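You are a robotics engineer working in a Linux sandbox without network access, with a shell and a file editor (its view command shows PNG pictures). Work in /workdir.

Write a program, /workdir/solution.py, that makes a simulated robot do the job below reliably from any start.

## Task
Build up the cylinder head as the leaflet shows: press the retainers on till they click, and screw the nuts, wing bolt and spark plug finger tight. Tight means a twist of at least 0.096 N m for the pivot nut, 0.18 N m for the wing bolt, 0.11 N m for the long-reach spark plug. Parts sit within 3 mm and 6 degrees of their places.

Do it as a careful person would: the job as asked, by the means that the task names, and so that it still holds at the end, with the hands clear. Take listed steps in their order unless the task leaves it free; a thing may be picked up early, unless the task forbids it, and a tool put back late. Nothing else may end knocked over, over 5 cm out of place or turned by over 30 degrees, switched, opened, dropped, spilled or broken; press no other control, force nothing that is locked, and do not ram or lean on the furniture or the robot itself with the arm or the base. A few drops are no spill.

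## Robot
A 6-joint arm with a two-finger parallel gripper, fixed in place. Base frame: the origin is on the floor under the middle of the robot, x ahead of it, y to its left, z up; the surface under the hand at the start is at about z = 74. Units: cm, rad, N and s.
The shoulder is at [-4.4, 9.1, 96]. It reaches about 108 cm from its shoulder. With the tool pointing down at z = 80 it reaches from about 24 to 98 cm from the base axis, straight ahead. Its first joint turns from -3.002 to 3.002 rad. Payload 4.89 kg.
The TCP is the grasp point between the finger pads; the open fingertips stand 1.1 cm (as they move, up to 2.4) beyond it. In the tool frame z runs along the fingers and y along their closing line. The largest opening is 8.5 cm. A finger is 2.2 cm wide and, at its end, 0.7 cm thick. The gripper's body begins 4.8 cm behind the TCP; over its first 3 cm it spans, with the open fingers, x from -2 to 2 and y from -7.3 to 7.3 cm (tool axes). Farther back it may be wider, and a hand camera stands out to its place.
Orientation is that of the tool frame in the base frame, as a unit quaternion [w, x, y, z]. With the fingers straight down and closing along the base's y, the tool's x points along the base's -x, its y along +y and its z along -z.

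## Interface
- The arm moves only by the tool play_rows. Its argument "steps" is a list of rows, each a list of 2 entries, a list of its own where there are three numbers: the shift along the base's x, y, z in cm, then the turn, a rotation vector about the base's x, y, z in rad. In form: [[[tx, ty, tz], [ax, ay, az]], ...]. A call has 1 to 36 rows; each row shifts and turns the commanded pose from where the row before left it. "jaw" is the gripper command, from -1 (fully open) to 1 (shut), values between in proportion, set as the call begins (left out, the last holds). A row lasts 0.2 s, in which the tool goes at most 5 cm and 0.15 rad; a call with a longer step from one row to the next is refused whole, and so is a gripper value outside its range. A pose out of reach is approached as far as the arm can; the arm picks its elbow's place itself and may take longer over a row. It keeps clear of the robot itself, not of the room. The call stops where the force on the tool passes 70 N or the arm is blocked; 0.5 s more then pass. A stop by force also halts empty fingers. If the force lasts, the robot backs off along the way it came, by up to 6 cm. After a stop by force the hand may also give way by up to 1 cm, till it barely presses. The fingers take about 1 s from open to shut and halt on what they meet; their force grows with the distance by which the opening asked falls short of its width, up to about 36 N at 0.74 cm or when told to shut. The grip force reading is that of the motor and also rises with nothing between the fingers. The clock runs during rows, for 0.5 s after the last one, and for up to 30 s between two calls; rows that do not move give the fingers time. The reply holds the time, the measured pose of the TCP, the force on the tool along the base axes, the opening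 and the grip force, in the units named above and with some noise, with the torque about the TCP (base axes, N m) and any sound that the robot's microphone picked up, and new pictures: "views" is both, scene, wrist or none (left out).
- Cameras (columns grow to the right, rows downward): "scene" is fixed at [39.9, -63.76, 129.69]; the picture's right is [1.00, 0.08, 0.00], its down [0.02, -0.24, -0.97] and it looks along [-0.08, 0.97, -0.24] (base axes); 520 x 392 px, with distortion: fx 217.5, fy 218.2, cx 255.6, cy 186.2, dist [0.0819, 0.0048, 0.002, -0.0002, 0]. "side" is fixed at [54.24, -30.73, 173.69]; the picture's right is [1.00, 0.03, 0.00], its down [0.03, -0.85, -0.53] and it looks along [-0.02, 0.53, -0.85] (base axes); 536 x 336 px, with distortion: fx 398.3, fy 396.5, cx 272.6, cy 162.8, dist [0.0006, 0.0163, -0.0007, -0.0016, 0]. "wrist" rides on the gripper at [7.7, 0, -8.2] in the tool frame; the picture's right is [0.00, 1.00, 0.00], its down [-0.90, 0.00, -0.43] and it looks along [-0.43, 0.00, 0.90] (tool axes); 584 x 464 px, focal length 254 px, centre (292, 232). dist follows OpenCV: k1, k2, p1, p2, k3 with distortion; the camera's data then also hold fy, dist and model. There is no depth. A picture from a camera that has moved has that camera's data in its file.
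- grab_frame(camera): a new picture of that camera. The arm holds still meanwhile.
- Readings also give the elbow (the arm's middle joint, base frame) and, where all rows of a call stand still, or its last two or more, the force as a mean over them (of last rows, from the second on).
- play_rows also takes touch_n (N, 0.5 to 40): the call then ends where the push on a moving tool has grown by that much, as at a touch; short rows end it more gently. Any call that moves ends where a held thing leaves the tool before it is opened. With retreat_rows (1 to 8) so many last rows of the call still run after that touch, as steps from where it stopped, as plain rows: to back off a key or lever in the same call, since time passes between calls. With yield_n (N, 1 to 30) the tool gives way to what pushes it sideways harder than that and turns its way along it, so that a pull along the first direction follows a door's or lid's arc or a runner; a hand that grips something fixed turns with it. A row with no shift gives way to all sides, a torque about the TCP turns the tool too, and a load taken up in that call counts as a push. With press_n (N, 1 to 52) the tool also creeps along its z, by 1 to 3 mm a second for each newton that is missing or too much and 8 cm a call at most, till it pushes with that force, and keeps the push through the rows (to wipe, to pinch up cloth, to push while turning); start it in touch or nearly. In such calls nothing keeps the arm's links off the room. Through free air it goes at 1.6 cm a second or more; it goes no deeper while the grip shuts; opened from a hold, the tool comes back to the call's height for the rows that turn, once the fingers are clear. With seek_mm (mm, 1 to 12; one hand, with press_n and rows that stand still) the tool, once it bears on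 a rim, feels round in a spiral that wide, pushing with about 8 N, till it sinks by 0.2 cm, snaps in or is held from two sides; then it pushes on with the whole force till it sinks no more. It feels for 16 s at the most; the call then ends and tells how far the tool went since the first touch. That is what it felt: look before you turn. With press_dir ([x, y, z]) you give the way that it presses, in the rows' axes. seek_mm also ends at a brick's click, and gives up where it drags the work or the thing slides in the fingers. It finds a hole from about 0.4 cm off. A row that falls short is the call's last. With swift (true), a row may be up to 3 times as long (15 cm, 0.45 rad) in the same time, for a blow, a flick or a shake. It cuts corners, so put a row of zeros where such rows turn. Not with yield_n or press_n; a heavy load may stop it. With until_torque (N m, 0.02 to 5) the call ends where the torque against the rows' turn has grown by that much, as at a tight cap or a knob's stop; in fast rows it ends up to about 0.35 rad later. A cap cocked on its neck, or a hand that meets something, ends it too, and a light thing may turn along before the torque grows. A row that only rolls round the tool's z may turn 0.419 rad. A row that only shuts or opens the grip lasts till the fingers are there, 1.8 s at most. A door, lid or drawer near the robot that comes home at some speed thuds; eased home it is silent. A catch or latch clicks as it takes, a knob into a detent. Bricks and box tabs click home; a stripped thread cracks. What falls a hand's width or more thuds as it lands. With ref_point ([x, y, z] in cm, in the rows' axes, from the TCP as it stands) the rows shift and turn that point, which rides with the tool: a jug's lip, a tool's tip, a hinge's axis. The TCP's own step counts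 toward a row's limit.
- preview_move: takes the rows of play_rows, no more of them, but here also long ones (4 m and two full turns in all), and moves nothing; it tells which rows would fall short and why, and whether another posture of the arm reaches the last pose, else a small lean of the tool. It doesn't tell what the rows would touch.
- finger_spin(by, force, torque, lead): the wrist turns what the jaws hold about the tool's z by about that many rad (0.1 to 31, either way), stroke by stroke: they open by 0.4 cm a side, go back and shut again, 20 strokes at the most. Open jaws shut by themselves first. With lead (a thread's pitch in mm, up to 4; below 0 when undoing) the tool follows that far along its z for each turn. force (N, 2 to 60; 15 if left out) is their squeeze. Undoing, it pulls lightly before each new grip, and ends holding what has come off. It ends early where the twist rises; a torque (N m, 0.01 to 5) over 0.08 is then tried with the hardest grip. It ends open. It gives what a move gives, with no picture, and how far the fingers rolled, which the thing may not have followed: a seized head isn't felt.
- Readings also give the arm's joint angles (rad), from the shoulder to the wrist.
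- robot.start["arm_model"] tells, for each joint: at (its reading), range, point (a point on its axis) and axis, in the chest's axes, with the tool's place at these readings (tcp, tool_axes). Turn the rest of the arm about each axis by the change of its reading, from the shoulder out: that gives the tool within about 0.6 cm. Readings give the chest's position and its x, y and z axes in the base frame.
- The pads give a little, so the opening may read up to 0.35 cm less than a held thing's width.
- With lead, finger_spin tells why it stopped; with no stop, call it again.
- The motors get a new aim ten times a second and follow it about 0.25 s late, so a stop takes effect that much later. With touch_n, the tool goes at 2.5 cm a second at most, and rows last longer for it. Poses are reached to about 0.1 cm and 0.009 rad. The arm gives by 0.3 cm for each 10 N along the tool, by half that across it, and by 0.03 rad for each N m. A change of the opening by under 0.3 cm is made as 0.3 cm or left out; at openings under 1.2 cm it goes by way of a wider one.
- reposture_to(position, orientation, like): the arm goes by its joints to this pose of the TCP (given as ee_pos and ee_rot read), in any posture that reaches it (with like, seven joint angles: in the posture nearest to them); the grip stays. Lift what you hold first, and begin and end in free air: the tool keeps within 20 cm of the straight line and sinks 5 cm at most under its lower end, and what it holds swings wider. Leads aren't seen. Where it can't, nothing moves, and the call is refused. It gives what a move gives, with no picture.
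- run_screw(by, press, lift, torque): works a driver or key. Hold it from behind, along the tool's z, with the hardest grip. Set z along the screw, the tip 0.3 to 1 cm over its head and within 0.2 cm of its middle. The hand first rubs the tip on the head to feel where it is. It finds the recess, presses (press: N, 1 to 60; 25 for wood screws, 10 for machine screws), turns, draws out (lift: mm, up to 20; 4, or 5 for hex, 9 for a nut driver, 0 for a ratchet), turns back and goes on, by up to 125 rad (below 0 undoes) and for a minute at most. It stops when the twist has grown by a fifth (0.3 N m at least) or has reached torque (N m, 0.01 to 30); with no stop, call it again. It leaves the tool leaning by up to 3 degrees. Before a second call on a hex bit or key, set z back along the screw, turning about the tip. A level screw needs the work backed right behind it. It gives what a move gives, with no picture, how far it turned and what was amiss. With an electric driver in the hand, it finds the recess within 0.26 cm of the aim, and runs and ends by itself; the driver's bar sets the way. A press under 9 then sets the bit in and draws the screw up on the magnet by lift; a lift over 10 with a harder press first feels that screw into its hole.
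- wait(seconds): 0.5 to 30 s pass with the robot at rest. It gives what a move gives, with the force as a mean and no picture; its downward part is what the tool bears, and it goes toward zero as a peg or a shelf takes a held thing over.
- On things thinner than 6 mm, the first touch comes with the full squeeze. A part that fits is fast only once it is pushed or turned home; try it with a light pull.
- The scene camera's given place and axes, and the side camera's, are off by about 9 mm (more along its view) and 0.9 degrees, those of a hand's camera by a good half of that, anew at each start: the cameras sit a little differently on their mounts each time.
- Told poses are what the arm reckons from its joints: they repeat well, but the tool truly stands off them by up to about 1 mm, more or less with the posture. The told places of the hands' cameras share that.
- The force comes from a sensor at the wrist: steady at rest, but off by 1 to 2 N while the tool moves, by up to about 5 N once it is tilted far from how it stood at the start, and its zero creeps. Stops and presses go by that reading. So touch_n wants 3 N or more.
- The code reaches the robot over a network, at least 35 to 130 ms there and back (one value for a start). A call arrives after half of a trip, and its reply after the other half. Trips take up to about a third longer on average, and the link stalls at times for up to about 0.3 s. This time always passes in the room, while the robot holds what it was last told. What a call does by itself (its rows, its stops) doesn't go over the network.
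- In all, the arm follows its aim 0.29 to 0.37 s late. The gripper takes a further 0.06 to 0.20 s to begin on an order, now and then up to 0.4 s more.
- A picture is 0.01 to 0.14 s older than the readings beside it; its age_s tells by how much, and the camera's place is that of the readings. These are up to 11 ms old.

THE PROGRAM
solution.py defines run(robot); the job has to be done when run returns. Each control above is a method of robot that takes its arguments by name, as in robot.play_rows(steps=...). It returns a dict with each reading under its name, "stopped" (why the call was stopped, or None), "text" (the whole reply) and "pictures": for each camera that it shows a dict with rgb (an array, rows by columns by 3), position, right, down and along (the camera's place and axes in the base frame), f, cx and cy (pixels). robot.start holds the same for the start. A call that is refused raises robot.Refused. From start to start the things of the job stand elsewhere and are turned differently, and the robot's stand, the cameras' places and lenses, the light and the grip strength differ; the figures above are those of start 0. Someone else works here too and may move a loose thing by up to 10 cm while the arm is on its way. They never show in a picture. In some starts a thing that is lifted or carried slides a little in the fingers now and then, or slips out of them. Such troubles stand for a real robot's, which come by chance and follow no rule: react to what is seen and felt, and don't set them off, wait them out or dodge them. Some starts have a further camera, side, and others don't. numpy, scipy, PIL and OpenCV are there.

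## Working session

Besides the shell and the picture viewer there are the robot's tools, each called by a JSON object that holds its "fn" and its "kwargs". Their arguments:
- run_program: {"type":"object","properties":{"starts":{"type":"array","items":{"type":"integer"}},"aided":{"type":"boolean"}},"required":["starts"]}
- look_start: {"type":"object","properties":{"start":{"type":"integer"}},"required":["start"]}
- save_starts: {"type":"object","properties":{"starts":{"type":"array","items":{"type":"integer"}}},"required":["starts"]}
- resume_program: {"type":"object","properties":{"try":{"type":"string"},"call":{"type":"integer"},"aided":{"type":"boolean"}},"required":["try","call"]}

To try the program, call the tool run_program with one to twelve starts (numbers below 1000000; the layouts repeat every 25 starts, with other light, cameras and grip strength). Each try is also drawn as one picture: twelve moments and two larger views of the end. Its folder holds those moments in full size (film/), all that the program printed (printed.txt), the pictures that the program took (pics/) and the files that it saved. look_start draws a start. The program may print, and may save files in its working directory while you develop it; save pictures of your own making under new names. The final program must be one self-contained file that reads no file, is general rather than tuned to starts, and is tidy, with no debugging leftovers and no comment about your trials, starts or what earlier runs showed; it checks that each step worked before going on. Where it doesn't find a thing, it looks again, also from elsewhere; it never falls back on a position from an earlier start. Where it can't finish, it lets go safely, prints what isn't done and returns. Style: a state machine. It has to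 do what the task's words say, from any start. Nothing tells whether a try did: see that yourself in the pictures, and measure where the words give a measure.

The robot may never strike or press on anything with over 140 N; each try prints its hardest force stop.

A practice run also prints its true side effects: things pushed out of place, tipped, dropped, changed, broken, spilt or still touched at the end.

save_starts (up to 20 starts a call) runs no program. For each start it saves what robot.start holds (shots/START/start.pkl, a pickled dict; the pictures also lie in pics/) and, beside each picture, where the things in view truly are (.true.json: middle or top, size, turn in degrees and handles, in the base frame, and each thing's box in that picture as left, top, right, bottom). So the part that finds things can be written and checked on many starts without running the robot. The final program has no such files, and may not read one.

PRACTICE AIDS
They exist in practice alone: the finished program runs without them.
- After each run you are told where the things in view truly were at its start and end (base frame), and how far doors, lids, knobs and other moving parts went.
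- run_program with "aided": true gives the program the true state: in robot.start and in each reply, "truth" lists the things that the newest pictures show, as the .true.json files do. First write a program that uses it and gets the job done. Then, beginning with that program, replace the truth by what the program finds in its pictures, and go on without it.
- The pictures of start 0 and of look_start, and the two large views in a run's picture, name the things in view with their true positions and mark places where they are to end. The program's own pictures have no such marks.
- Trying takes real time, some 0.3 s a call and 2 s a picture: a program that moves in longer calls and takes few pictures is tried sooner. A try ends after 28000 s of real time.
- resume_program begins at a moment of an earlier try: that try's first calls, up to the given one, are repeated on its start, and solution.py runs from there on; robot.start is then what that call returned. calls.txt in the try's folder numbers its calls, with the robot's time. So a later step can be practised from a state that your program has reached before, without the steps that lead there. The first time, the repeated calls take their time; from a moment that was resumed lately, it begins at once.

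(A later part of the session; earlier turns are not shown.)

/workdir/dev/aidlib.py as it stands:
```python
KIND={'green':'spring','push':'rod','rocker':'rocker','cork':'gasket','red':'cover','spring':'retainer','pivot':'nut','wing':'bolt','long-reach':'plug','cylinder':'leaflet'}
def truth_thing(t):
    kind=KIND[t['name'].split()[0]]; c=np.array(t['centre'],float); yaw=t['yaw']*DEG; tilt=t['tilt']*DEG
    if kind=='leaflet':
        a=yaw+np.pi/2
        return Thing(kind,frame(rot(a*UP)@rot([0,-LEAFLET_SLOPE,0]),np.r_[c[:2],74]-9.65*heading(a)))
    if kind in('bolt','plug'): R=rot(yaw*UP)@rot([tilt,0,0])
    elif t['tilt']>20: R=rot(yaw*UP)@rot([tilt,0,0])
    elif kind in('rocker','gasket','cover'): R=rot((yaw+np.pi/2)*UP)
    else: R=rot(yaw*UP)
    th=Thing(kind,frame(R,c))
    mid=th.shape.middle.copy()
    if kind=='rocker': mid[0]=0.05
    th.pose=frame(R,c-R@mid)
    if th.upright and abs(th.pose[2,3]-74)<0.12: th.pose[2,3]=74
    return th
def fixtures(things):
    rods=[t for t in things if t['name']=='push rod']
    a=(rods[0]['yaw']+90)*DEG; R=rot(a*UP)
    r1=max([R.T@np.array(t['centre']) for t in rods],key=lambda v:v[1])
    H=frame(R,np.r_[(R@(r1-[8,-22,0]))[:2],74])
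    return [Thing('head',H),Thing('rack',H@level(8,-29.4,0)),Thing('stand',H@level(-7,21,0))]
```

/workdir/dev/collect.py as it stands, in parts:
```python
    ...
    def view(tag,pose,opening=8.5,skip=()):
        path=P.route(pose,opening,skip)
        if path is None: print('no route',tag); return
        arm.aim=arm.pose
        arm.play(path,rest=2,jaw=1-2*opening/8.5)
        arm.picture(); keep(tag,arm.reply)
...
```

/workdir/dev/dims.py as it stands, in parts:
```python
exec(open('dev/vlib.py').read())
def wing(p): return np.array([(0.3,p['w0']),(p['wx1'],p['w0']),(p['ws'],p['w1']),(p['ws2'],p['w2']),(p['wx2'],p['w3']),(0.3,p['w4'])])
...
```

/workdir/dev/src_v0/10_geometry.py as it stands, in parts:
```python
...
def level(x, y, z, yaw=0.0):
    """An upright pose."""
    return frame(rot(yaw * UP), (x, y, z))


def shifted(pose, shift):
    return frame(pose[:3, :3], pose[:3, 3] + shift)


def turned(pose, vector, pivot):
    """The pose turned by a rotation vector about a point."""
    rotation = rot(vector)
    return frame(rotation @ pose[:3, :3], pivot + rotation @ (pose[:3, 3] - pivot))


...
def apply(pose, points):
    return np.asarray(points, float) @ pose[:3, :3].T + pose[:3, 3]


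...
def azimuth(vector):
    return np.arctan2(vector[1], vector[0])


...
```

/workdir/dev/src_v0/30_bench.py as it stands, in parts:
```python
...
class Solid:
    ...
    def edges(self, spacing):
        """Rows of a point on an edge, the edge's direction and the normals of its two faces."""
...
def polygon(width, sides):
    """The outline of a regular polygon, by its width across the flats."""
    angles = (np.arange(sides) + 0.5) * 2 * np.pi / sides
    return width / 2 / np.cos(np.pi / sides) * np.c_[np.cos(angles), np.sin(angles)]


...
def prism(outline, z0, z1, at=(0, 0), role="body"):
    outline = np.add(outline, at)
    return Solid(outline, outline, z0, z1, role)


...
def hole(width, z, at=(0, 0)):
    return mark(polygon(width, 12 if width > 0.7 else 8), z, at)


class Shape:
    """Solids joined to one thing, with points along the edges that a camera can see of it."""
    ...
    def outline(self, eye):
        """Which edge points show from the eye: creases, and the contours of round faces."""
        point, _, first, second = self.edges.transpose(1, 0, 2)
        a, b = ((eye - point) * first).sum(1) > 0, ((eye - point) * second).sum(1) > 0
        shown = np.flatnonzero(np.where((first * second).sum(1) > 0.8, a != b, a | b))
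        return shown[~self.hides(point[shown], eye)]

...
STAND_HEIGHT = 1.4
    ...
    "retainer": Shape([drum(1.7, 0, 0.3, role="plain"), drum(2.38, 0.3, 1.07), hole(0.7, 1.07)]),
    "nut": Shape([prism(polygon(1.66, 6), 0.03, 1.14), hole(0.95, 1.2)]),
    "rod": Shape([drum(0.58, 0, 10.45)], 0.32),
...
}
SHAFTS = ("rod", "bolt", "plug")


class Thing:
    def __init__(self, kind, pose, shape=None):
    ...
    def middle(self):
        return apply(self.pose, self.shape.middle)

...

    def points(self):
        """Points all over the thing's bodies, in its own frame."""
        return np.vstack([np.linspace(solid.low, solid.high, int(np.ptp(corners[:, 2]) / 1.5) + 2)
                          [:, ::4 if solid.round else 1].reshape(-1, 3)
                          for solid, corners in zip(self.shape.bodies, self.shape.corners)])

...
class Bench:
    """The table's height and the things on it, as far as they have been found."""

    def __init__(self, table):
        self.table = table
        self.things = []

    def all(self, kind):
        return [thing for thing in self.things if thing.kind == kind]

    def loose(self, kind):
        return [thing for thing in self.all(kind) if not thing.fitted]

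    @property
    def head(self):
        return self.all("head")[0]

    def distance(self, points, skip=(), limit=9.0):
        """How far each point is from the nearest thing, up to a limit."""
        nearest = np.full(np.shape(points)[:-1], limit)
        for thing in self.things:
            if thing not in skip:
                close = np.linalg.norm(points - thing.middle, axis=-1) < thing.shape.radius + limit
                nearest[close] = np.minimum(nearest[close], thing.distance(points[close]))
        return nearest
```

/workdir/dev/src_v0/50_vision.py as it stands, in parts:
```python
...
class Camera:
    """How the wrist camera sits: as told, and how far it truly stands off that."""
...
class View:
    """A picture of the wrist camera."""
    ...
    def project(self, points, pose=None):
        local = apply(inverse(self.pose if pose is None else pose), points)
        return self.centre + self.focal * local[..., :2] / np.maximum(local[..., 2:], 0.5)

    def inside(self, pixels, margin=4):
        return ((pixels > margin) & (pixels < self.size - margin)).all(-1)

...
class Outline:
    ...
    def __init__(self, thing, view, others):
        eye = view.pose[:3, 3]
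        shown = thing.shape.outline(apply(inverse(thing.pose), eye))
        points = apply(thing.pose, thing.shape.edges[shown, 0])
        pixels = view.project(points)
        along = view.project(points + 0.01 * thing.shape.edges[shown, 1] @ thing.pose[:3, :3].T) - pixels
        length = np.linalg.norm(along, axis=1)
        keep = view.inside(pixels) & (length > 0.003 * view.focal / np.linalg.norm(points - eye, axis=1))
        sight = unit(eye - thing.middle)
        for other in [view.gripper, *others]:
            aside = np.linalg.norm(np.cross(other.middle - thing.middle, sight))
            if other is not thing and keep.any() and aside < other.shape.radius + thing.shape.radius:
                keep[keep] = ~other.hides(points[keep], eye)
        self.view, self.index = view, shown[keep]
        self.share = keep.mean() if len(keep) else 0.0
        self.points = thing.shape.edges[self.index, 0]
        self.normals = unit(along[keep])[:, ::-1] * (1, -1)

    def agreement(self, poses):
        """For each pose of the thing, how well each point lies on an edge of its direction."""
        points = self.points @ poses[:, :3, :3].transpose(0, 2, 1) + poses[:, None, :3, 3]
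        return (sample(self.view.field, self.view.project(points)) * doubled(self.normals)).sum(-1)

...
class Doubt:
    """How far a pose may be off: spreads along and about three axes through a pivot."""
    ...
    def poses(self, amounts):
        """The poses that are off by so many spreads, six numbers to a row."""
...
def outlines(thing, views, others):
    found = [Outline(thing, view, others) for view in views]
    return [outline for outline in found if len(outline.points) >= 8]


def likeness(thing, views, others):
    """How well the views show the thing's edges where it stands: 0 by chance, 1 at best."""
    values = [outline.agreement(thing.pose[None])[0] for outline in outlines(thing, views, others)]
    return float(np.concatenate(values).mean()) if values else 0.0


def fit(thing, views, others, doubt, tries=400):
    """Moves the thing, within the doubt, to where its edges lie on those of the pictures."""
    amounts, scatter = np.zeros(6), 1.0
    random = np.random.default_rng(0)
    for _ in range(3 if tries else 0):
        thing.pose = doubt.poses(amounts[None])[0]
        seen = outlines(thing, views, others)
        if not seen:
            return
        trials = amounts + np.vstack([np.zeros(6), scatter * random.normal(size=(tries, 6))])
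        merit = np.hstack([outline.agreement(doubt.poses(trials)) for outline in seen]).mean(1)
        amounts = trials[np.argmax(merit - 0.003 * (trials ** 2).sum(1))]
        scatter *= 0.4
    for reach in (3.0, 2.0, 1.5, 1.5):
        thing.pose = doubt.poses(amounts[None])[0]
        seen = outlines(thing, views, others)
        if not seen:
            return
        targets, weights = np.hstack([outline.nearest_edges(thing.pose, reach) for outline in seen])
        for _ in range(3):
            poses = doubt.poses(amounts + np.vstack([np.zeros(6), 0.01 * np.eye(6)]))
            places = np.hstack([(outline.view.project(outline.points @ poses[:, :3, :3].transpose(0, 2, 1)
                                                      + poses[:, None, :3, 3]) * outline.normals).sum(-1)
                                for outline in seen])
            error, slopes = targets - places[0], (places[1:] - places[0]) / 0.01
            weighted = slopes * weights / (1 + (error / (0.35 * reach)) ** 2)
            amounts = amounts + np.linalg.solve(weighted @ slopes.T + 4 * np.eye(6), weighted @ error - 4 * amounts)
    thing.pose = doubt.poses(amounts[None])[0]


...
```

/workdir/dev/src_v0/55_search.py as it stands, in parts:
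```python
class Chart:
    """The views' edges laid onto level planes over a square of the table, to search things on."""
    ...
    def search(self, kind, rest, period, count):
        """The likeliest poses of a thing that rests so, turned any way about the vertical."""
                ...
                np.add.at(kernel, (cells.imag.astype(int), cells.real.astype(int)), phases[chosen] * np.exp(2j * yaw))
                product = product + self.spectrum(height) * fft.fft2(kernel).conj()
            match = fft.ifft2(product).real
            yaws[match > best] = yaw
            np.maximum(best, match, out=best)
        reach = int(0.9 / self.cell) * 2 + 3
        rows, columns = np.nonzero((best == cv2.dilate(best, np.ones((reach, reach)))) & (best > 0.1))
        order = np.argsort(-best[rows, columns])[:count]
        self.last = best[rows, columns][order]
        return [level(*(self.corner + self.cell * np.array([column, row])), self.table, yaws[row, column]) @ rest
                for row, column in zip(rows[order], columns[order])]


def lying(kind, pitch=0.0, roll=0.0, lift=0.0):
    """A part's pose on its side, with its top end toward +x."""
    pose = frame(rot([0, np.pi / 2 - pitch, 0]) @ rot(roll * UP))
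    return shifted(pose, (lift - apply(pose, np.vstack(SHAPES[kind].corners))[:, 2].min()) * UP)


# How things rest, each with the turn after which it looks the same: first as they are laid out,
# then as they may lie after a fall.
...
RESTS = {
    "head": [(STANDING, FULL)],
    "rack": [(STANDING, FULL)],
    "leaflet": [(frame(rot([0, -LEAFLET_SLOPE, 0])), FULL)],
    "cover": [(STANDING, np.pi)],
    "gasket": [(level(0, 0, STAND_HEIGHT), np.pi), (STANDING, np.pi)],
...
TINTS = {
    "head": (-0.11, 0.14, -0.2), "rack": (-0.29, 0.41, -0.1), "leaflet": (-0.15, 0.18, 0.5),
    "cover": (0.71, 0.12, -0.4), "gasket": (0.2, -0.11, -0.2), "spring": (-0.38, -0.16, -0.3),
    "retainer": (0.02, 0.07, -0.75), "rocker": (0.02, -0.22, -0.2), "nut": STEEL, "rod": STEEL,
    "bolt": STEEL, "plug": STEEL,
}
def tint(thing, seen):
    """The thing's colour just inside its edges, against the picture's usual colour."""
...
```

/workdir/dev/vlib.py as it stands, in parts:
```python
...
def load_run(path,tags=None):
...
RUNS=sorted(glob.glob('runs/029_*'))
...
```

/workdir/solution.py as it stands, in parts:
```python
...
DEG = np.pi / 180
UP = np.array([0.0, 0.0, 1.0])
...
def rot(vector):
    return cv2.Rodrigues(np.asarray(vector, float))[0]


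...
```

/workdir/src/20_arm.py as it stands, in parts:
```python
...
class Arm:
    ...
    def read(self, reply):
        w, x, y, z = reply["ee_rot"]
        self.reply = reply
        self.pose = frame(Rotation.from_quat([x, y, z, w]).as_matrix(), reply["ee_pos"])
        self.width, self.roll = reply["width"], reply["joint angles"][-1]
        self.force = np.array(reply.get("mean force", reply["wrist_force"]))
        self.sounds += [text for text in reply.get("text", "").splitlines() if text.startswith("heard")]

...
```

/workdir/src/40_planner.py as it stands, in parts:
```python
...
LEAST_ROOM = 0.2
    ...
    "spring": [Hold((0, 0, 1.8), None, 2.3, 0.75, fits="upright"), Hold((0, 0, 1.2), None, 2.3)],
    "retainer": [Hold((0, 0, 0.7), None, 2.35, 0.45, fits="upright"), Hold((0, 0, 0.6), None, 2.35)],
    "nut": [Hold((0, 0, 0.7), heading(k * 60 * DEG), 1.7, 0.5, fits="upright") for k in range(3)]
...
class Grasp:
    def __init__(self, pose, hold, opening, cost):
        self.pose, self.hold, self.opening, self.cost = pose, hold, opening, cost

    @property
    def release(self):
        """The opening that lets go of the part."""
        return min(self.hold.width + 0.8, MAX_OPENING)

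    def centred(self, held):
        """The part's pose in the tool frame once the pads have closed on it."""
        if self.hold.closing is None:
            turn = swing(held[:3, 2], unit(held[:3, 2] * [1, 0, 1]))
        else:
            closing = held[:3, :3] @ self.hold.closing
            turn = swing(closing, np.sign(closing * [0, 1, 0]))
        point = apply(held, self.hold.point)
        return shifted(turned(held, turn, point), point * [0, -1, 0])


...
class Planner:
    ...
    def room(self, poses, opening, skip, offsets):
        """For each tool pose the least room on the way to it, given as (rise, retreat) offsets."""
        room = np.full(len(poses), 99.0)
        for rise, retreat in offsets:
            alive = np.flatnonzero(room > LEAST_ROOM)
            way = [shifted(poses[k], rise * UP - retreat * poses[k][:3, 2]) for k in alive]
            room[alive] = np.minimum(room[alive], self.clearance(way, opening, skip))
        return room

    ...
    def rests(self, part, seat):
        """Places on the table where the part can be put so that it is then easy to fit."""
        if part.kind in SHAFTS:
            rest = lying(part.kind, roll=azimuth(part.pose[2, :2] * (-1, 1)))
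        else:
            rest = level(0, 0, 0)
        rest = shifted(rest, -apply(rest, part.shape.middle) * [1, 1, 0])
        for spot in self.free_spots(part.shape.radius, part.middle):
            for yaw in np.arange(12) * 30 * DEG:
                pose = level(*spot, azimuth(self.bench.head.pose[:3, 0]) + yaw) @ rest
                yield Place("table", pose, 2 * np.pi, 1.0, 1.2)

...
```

```bash
cd /workdir; python - <<'EOF'
p='src/40_planner.py'; s=open(p).read()
s=s.replace('''            alive = np.flatnonzero(room > LEAST_ROOM)
            way =''','''            alive = np.flatnonzero(room > LEAST_ROOM)
            if not len(alive):
                break
            way =''')
s=s.replace('''                pose = level(*spot, azimuth(self.bench.head.pose[:3, 0]) + yaw) @ rest
''','''                pose = level(*(spot + 0.4 * UP), azimuth(self.bench.head.pose[:3, 0]) + yaw) @ rest
''')
open(p,'w').write(s)

p='src/30_bench.py'; s=open(p).read()
s=s.replace('''    def points(self):''','''    @property
    def bottom(self):
        return apply(self.pose, np.vstack(self.shape.corners))[:, 2].min()

    def points(self):''')
s=s.replace('''        self.things = []

    def all''','''        self.things = []
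        self.area = None

    def all''')
s=s.replace('''"""The table's height and the things on it, as far as they have been found."""''','''"""The table's height, the things found on it and the outline of the area that they cover."""''')
s=s.replace('''Shape([prism(polygon(1.66, 6), 0.03, 1.14), hole(0.95, 1.2)]),''','''Shape([prism(polygon(1.66, 6), 0.03, 1.14), hole(0.95, 1.2), hole(1.6, 1.2)]),''')
# move lying() to bench
p2='src/55_search.py'; t=open(p2).read()
i=t.index('def lying('); j=t.index('# How things rest')
s=s.replace('''SHAFTS = ("rod", "bolt", "plug")

''','''SHAFTS = ("rod", "bolt", "plug")


'''+t[i:j].rstrip()+'\n\n')
t=t[:i]+t[j:]
t=t.replace("        self.last = best[rows, columns][order]\n","")
open(p,'w').write(s); open(p2,'w').write(t)

p='src/50_vision.py'; s=open(p).read()
s=s.replace('''        length = np.linalg.norm(along, axis=1)
        keep = view.inside(pixels) & (length > 0.003 * view.focal / np.linalg.norm(points - eye, axis=1))
''','''        length = 100 * np.linalg.norm(along, axis=1) * np.linalg.norm(points - eye, axis=1) / view.focal
        keep = view.inside(pixels) & (length > 0.3)
''')
s=s.replace('''        self.points = thing.shape.edges[self.index, 0]
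''','''        self.points, self.weights = thing.shape.edges[self.index, 0], np.minimum(length[keep], 1)
''')
s=s.replace('''def likeness(thing, views, others):
    """How well the views show the thing's edges where it stands: 0 by chance, 1 at best."""
    values = [outline.agreement(thing.pose[None])[0] for outline in outlines(thing, views, others)]
    return float(np.concatenate(values).mean()) if values else 0.0
''','''def likeness(seen, poses):
    """For each pose, how well the views show the outlines there: 0 by chance, 1 at best."""
    if not seen:
        return np.zeros(len(poses))
    return np.average(np.hstack([outline.agreement(poses) for outline in seen]), 1,
                      np.hstack([outline.weights for outline in seen]))
''')
s=s.replace('''        merit = np.hstack([outline.agreement(doubt.poses(trials)) for outline in seen]).mean(1)
        amounts = trials[np.argmax(merit - 0.003 * (trials ** 2).sum(1))]
''','''        amounts = trials[np.argmax(likeness(seen, doubt.poses(trials)) - 0.003 * (trials ** 2).sum(1))]
''')
s=s.replace('''    """Moves the thing, within the doubt, to where its edges lie on those of the pictures."""''','''    """Moves the thing, within the doubt, to where its edges lie on those of the pictures.
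    Gives its likeness there."""''')
s=s.replace('''        if not seen:
            return
''','''        if not seen:
            return 0.0
''')
s=s.replace('''    thing.pose = doubt.poses(amounts[None])[0]


def calibrate''','''    thing.pose = doubt.poses(amounts[None])[0]
    return likeness(seen, thing.pose[None])[0]


def calibrate''')
s=s.replace("for _ in range(3 if tries else 0):","for _ in range(3):")
open(p,'w').write(s)
EOF
cat > src/58_eyes.py <<'EOF'


# Turns about its own axis, in degrees, after which a thing looks much the same.
TWINS = {"head": (90, 180, 270), "rack": (180,), "cover": (90,), "gasket": (90,), "rocker": (180,),
         "nut": (20, 40), "bolt": (30, 60, 90, 120, 150), "plug": (30,)}
# The least merit of a true find.
MERITS = {"head": 0.45, "rack": 0.45, "leaflet": 0.4, "cover": 0.35, "gasket": 0.25, "spring": 0.15,
          "retainer": 0.25, "nut": 0.12, "rocker": 0.22, "rod": 0.25, "bolt": 0.22, "plug": 0.2}


def resting(thing, spread):
    """The doubt about a thing that stands or lies on something."""
    axis = thing.pose[:3, 2]
    if thing.kind == "leaflet":
        return Doubt(thing.pose, thing.pose[:3, 3], (2 * spread, 2 * spread, 0.2), (0, 0.03, 0.1 * spread),
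                     rot(azimuth(axis) * UP))
    if thing.kind in SHAFTS and abs(axis[2]) > 0.7:
        return Doubt(thing.pose, thing.pose[:3, 3], (0.05, 0.05, 0.1), (0.025, 0.025, 0.15 * (thing.kind != "rod")))
    yaw = min(0.15, 1.2 * spread / thing.shape.radius)
    if abs(axis[2]) < 0.7:
        return Doubt(thing.pose, thing.middle, (spread, spread, 0.2), (0.15, 0.06, yaw), rot(azimuth(axis) * UP))
    return Doubt(thing.pose, thing.middle, (spread, spread, 0.04),
                 (0, 0, 0 if thing.kind in ("spring", "retainer") else yaw))


class Eyes:
    """Takes pictures with the wrist camera and finds things in them."""

    def __init__(self, arm, bench):
        self.arm, self.bench = arm, bench
        self.camera = Camera()

    def snap(self):
        picture = self.arm.picture()
        return View(self.camera, picture, self.arm.pose, self.arm.width)

    def best_views(self, thing, views, count=5):
        """The nearest views that show most of the thing."""
        def distance(view):
            return np.linalg.norm(view.pose[:3, 3] - thing.middle)

        views = sorted((view for view in views if view.inside(view.project(thing.middle), 0)), key=distance)
        seen = outlines(thing, views[:2 * count], self.bench.things)
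        seen.sort(key=lambda outline: distance(outline.view) / outline.share)
        return [outline.view for outline in seen[:count]]

    def settle(self, thing, views, spread, twins=False):
        """Fits a thing at rest, if asked also turned to its look-alike poses. Gives its likeness."""
        starts = [thing.pose]
        if twins:
            starts += [thing.pose @ level(0, 0, 0, turn * DEG) for turn in TWINS.get(thing.kind, ())]
            if thing.kind in ("bolt", "plug") and not thing.upright:
                starts += [turned(pose, np.pi * UP, thing.middle) for pose in starts]
        results = []
        for thing.pose in starts:
            results.append((fit(thing, views, self.bench.things, resting(thing, spread)), thing.pose))
        best, thing.pose = max(results, key=lambda result: result[0])
        return best

    def merit(self, thing, views):
        """How sure it is that the thing stands there, by its edges and its colour."""
        seen = outlines(thing, views, self.bench.things)
        if len(seen) < 2:
            return 0.0
        merit = likeness(seen, thing.pose[None])[0]
        if thing.kind != "head":
            merit *= np.exp(-0.5 * (((tint(thing, seen) - TINTS[thing.kind]) / (0.16, 0.16, 0.6)) ** 2).sum())
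        return merit

    def find(self, kinds, views, centre, half, cell, fallen=False):
        """Searches a square of the table for one thing for each entry of kinds, and adds those that
        it finds to the bench. Gives them."""
        chart = Chart(views, self.bench.table, centre, half, cell, self.bench.things)
        candidates = []
        for kind in sorted(set(kinds)):
            for rest, period in RESTS[kind][:None if fallen else 1]:
                for pose in chart.search(kind, rest, period, 3 + 3 * kinds.count(kind)):
                    thing = Thing(kind, pose)
                    close = self.best_views(thing, views)
                    self.settle(thing, close, 1.2 * cell)
                    candidates.append((self.merit(thing, close) / MERITS[kind], thing, close))
        wanted, found = list(kinds), []
        for merit, thing, close in sorted(candidates, key=lambda entry: -entry[0] * entry[1].shape.radius ** 0.5):
            if merit > 1 and thing.kind in wanted and self.bench.distance(thing.middle[None])[0] > 0.4:
                self.settle(thing, close, cell, twins=True)
                wanted.remove(thing.kind)
                found.append(thing)
                self.bench.things.append(thing)
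        return found
EOF
cat > dev/find_test.py <<'EOF'
exec(open('dev/vlib.py').read())
SMALL=["spring"]*2+["retainer"]*2+["nut"]*2+["rocker"]*2+["bolt","plug"]
for path in RUNS[int(sys.argv[1]):int(sys.argv[2])]:
    cam,VS,things=load_run(path,('start','over','survey','head'))
    b=Bench(74.0); E=Eyes(None,b); E.camera=cam
    H=things[0].pose; t0=time.time()
    lf=[t for t in things if t.kind=='leaflet']; b.things=lf[:1]
    S=[v for v in VS if v.tag in('survey','head')]
    c=apply(H,(-3,-15,0))
    f=E.find(['head','rack','cover','gasket'],S,c,52,.35); t1=time.time()
    g=b.all('gasket')
    if g: b.things.append(Thing('stand',shifted(g[0].pose,-STAND_HEIGHT*UP)))
    b.things+=[t for t in things if t.kind=='rod']
    f+=E.find(SMALL,S,c,52,.18)
    out=[]
    for t in f:
        tr=min([x for x in things if x.kind==t.kind],key=lambda x:np.linalg.norm(x.middle-t.middle))
        e=np.linalg.norm(tr.middle-t.middle)
        if t.kind in SHAFTS: a=np.degrees(np.arccos(np.clip(t.pose[:3,2]@tr.pose[:3,2],-1,1)))
        else:
            per={'nut':60,'cover':180,'gasket':180,'spring':1,'retainer':1}.get(t.kind,360)
            a=np.degrees(azimuth(t.pose[:3,0])-azimuth(tr.pose[:3,0]))+(30 if t.kind=='nut' else 0); a=(a+per/2)%per-per/2
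        out.append('%s %.2f e%.2f a%.0f%s'%(t.kind[:4],E.merit(t,E.best_views(t,S)),e,a,' <<<<' if e>.5 or abs(a)>12 else ''))
    print(path[-3:],len(f),'t %.0f %.0f'%(t1-t0,time.time()-t1),'; '.join(out),flush=True)
EOF
(python dev/find_test.py 0 6 > /tmp/f1.txt 2>&1 &) ; python dev/find_test.py 6 12 > /tmp/f2.txt 2>&1; sleep 15; cat /tmp/f1.txt /tmp/f2.txt
```

```text
101 14 t 17 15 gask 0.81 e0.05 a0; cove 0.74 e0.06 a-0; head 0.71 e0.01 a0; rack 0.73 e0.12 a0; rock 0.77 e0.16 a-1; spri 0.65 e0.08 a0; rock 0.64 e0.04 a1; spri 0.56 e0.01 a0; bolt 0.52 e0.16 a3; nut 0.50 e0.04 a-3; nut 0.51 e0.04 a7; plug 0.40 e0.07 a1; reta 0.78 e0.04 a0; reta 0.67 e0.07 a0
102 14 t 16 14 gask 0.88 e0.15 a0; cove 0.76 e0.07 a-0; head 0.74 e0.12 a0; rack 0.81 e0.10 a0; spri 0.77 e0.11 a0; rock 0.76 e0.20 a0; spri 0.70 e0.11 a-0; rock 0.67 e0.14 a0; bolt 0.51 e0.06 a0; nut 0.58 e0.08 a-2; plug 0.47 e0.07 a0; nut 0.55 e0.07 a-3; reta 0.64 e0.08 a0; reta 0.60 e0.06 a0
103 13 t 16 12 gask 0.65 e0.14 a1; cove 0.65 e0.16 a1; head 0.63 e0.20 a1; rack 0.67 e0.32 a0; spri 0.67 e0.15 a0; spri 0.63 e0.17 a0; nut 0.58 e0.09 a0; nut 0.53 e0.21 a-8; bolt 0.42 e0.27 a1; rock 0.47 e0.31 a-0; rock 0.49 e0.22 a-0; reta 0.58 e0.10 a0; reta 0.48 e0.12 a0
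104 14 t 14 14 gask 0.85 e0.09 a0; cove 0.77 e0.09 a-0; head 0.65 e0.05 a0; rack 0.70 e0.07 a0; rock 0.69 e0.02 a-0; spri 0.63 e0.13 a0; nut 0.61 e0.12 a-6; bolt 0.33 e0.23 a0; rock 0.58 e0.22 a-0; plug 0.45 e0.14 a1; spri 0.49 e0.09 a0; nut 0.41 e0.07 a0; reta 0.62 e0.10 a0; reta 0.61 e0.11 a0
105 13 t 10 15 gask 0.54 e0.41 a-0; cove 0.66 e0.57 a0 <<<<; rack 0.61 e0.23 a0; spri 0.55 e0.29 a0; bolt 0.41 e0.16 a1; rock 0.49 e0.40 a-2; nut 0.35 e0.03 a-11; rock 0.37 e0.08 a1; spri 0.35 e0.14 a-0; plug 0.33 e0.46 a1; reta 0.54 e0.21 a0; reta 0.44 e0.34 a0; nut 0.24 e0.09 a5
106 14 t 14 17 gask 0.80 e0.10 a0; cove 0.68 e0.11 a0; head 0.67 e0.07 a0; rack 0.55 e0.04 a0; rock 0.75 e0.05 a1; spri 0.67 e0.06 a0; nut 0.58 e0.15 a-10; bolt 0.49 e0.24 a1; plug 0.48 e0.14 a0; spri 0.52 e0.10 a0; rock 0.51 e0.21 a-1; nut 0.38 e0.11 a-7; reta 0.70 e0.10 a0; reta 0.58 e0.11 a0
107 14 t 17 14 gask 0.87 e0.06 a-0; cove 0.81 e0.08 a0; head 0.71 e0.13 a0; rack 0.76 e0.04 a0; spri 0.71 e0.07 a0; spri 0.70 e0.12 a0; nut 0.65 e0.10 a6; bolt 0.53 e0.17 a1; plug 0.51 e0.07 a1; nut 0.57 e0.04 a5; rock 0.52 e0.12 a0; reta 0.74 e0.09 a0; rock 0.62 e0.11 a0; reta 0.56 e0.06 a0
108 14 t 16 14 gask 0.86 e0.09 a0; cove 0.74 e0.12 a0; head 0.71 e0.08 a0; rack 0.72 e0.05 a0; spri 0.76 e0.10 a0; rock 0.76 e0.21 a-1; spri 0.69 e0.09 a0; plug 0.48 e0.05 a0; nut 0.47 e0.05 a-2; bolt 0.39 e0.18 a0; rock 0.43 e0.17 a-0; nut 0.40 e0.08 a-1; reta 0.73 e0.08 a0; reta 0.71 e0.03 a0
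109 14 t 17 13 gask 0.79 e0.17 a0; cove 0.72 e0.10 a1; head 0.66 e0.13 a0; rack 0.79 e0.07 a0; nut 0.60 e0.09 a-3; rock 0.58 e0.15 a1; spri 0.54 e0.13 a0; nut 0.52 e0.10 a2; bolt 0.40 e0.18 a3; spri 0.46 e0.19 a0; rock 0.38 e0.12 a-0; reta 0.66 e0.14 a0; reta 0.66 e0.11 a0; plug 0.26 e0.23 a12 <<<<
110 14 t 15 14 gask 0.82 e0.04 a0; head 0.68 e0.06 a-0; rack 0.80 e0.13 a0; cove 0.65 e0.12 a-1; spri 0.69 e0.02 a0; rock 0.67 e0.12 a-1; spri 0.62 e0.03 a0; nut 0.56 e0.02 a-4; rock 0.53 e0.06 a-0; plug 0.43 e0.09 a1; bolt 0.40 e0.13 a0; nut 0.41 e0.05 a6; reta 0.71 e0.06 a0; reta 0.70 e0.05 a0
111 14 t 15 16 gask 0.78 e0.09 a-0; head 0.65 e0.17 a-0; cove 0.59 e0.08 a-0; rack 0.67 e0.11 a-0; spri 0.78 e0.03 a0; spri 0.65 e0.19 a0; rock 0.58 e0.19 a-0; rock 0.61 e0.07 a1; nut 0.49 e0.23 a11; bolt 0.39 e0.22 a1; nut 0.50 e0.23 a19 <<<<; plug 0.36 e0.05 a2; reta 0.59 e0.15 a0; reta 0.53 e0.13 a0
125 13 t 11 14 gask 0.69 e0.32 a-1; cove 0.48 e0.42 a-0; rack 0.53 e0.26 a-0; bolt 0.50 e0.26 a2; rock 0.57 e0.22 a-1; spri 0.52 e0.26 a-0; nut 0.47 e0.28 a12; spri 0.47 e0.15 a0; nut 0.39 e0.06 a2; rock 0.38 e0.25 a-1; plug 0.29 e0.24 a1; reta 0.40 e0.28 a-0; reta 0.40 e0.16 a0
```

```bash
cd /workdir; ls -la runs/029_*/cal.pkl | head -3; cat > /tmp/t.py <<'EOF'
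exec(open('dev/vlib.py').read())
np.set_printoptions(precision=3,suppress=True)
for path in ['runs/029_start105','runs/029_start125','runs/029_start103','runs/029_start101']:
    cam,VS,things=load_run(path,('start','over','survey','head'))
    old=cam.offset.copy(); cam.offset=np.zeros(6)
    t0=time.time(); z=calibrate(cam,VS); dt=time.time()-t0
    cam.offset[:3]-=(z-74)*VS[0].told[2,:3]
    print(path,z,old,cam.offset,dt)
    b=Bench(74.0); b.things=things; E=Eyes(None,b); E.camera=cam
    S=[v for v in VS if v.tag in('survey','head')]
    for t in things:
        if t.kind in('head','rack','cover','gasket','spring'):
            m=t.middle.copy(); V=E.best_views(t,S,8)
            l=fit(t,V,things,Doubt(t.pose,t.middle,(.3,.3,.3),(0,0,.02)))
            print('  ',t.kind,round(l,2),t.middle-m)
EOF
python /tmp/t.py
```

```text
-rw-r--r-- 1 agent agent 196 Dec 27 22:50 runs/029_start101/cal.pkl
-rw-r--r-- 1 agent agent 196 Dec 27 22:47 runs/029_start102/cal.pkl
-rw-r--r-- 1 agent agent 196 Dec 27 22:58 runs/029_start103/cal.pkl
runs/029_start105 73.7985110446772 [ 0.331  0.719 -0.412 -0.001  0.009  0.001] [ 0.109  0.593  0.163 -0.001  0.007  0.005] 3.2940995693206787
   head 0.69 [-0.058 -0.017 -0.042]
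   rack 0.82 [-0.066 -0.136 -0.025]
   spring 0.85 [-0.01  0.06 -0.03]
   spring 0.86 [-0.061 -0.029 -0.001]
   gasket 0.9 [-0.041  0.031  0.044]
   cover 0.75 [-0.049  0.062 -0.152]
runs/029_start125 73.7998934808713 [-0.603  0.132 -1.105  0.003  0.001  0.013] [-0.296  0.198 -1.384  0.004 -0.001  0.009] 2.9881937503814697
   head 0.67 [-0.015  0.017 -0.05 ]
   rack 0.81 [-0.008 -0.123 -0.027]
   spring 0.86 [ 0.073 -0.026 -0.008]
   spring 0.83 [ 0.016  0.037 -0.038]
   gasket 0.88 [ 0.06  -0.023 -0.024]
   cover 0.71 [ 0.036  0.013 -0.118]
runs/029_start103 73.31955818291638 [ 0.198  0.128 -0.959  0.001  0.006  0.001] [ 0.323  0.039 -0.679  0.004  0.004  0.006] 2.9706850051879883
   head 0.7 [-0.026 -0.068 -0.029]
   rack 0.79 [-0.129 -0.18  -0.002]
   spring 0.82 [-0.012 -0.037 -0.034]
   spring 0.88 [-0.012 -0.057 -0.032]
   gasket 0.87 [ 0.005 -0.022  0.033]
   cover 0.75 [-0.029 -0.123 -0.107]
runs/029_start101 74.39491080768371 [-0.082  0.398  0.607  0.002  0.003 -0.003] [-0.082  0.398  0.607  0.002  0.003 -0.003] 3.0049498081207275
   head 0.71 [ 0.002  0.012 -0.014]
   rack 0.85 [-0.089 -0.082  0.032]
   spring 0.85 [ 0.038  0.057 -0.024]
   spring 0.88 [-0.011 -0.005 -0.031]
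   gasket 0.87 [0.007 0.022 0.042]
   cover 0.75 [-0.047  0.031 -0.025]
```

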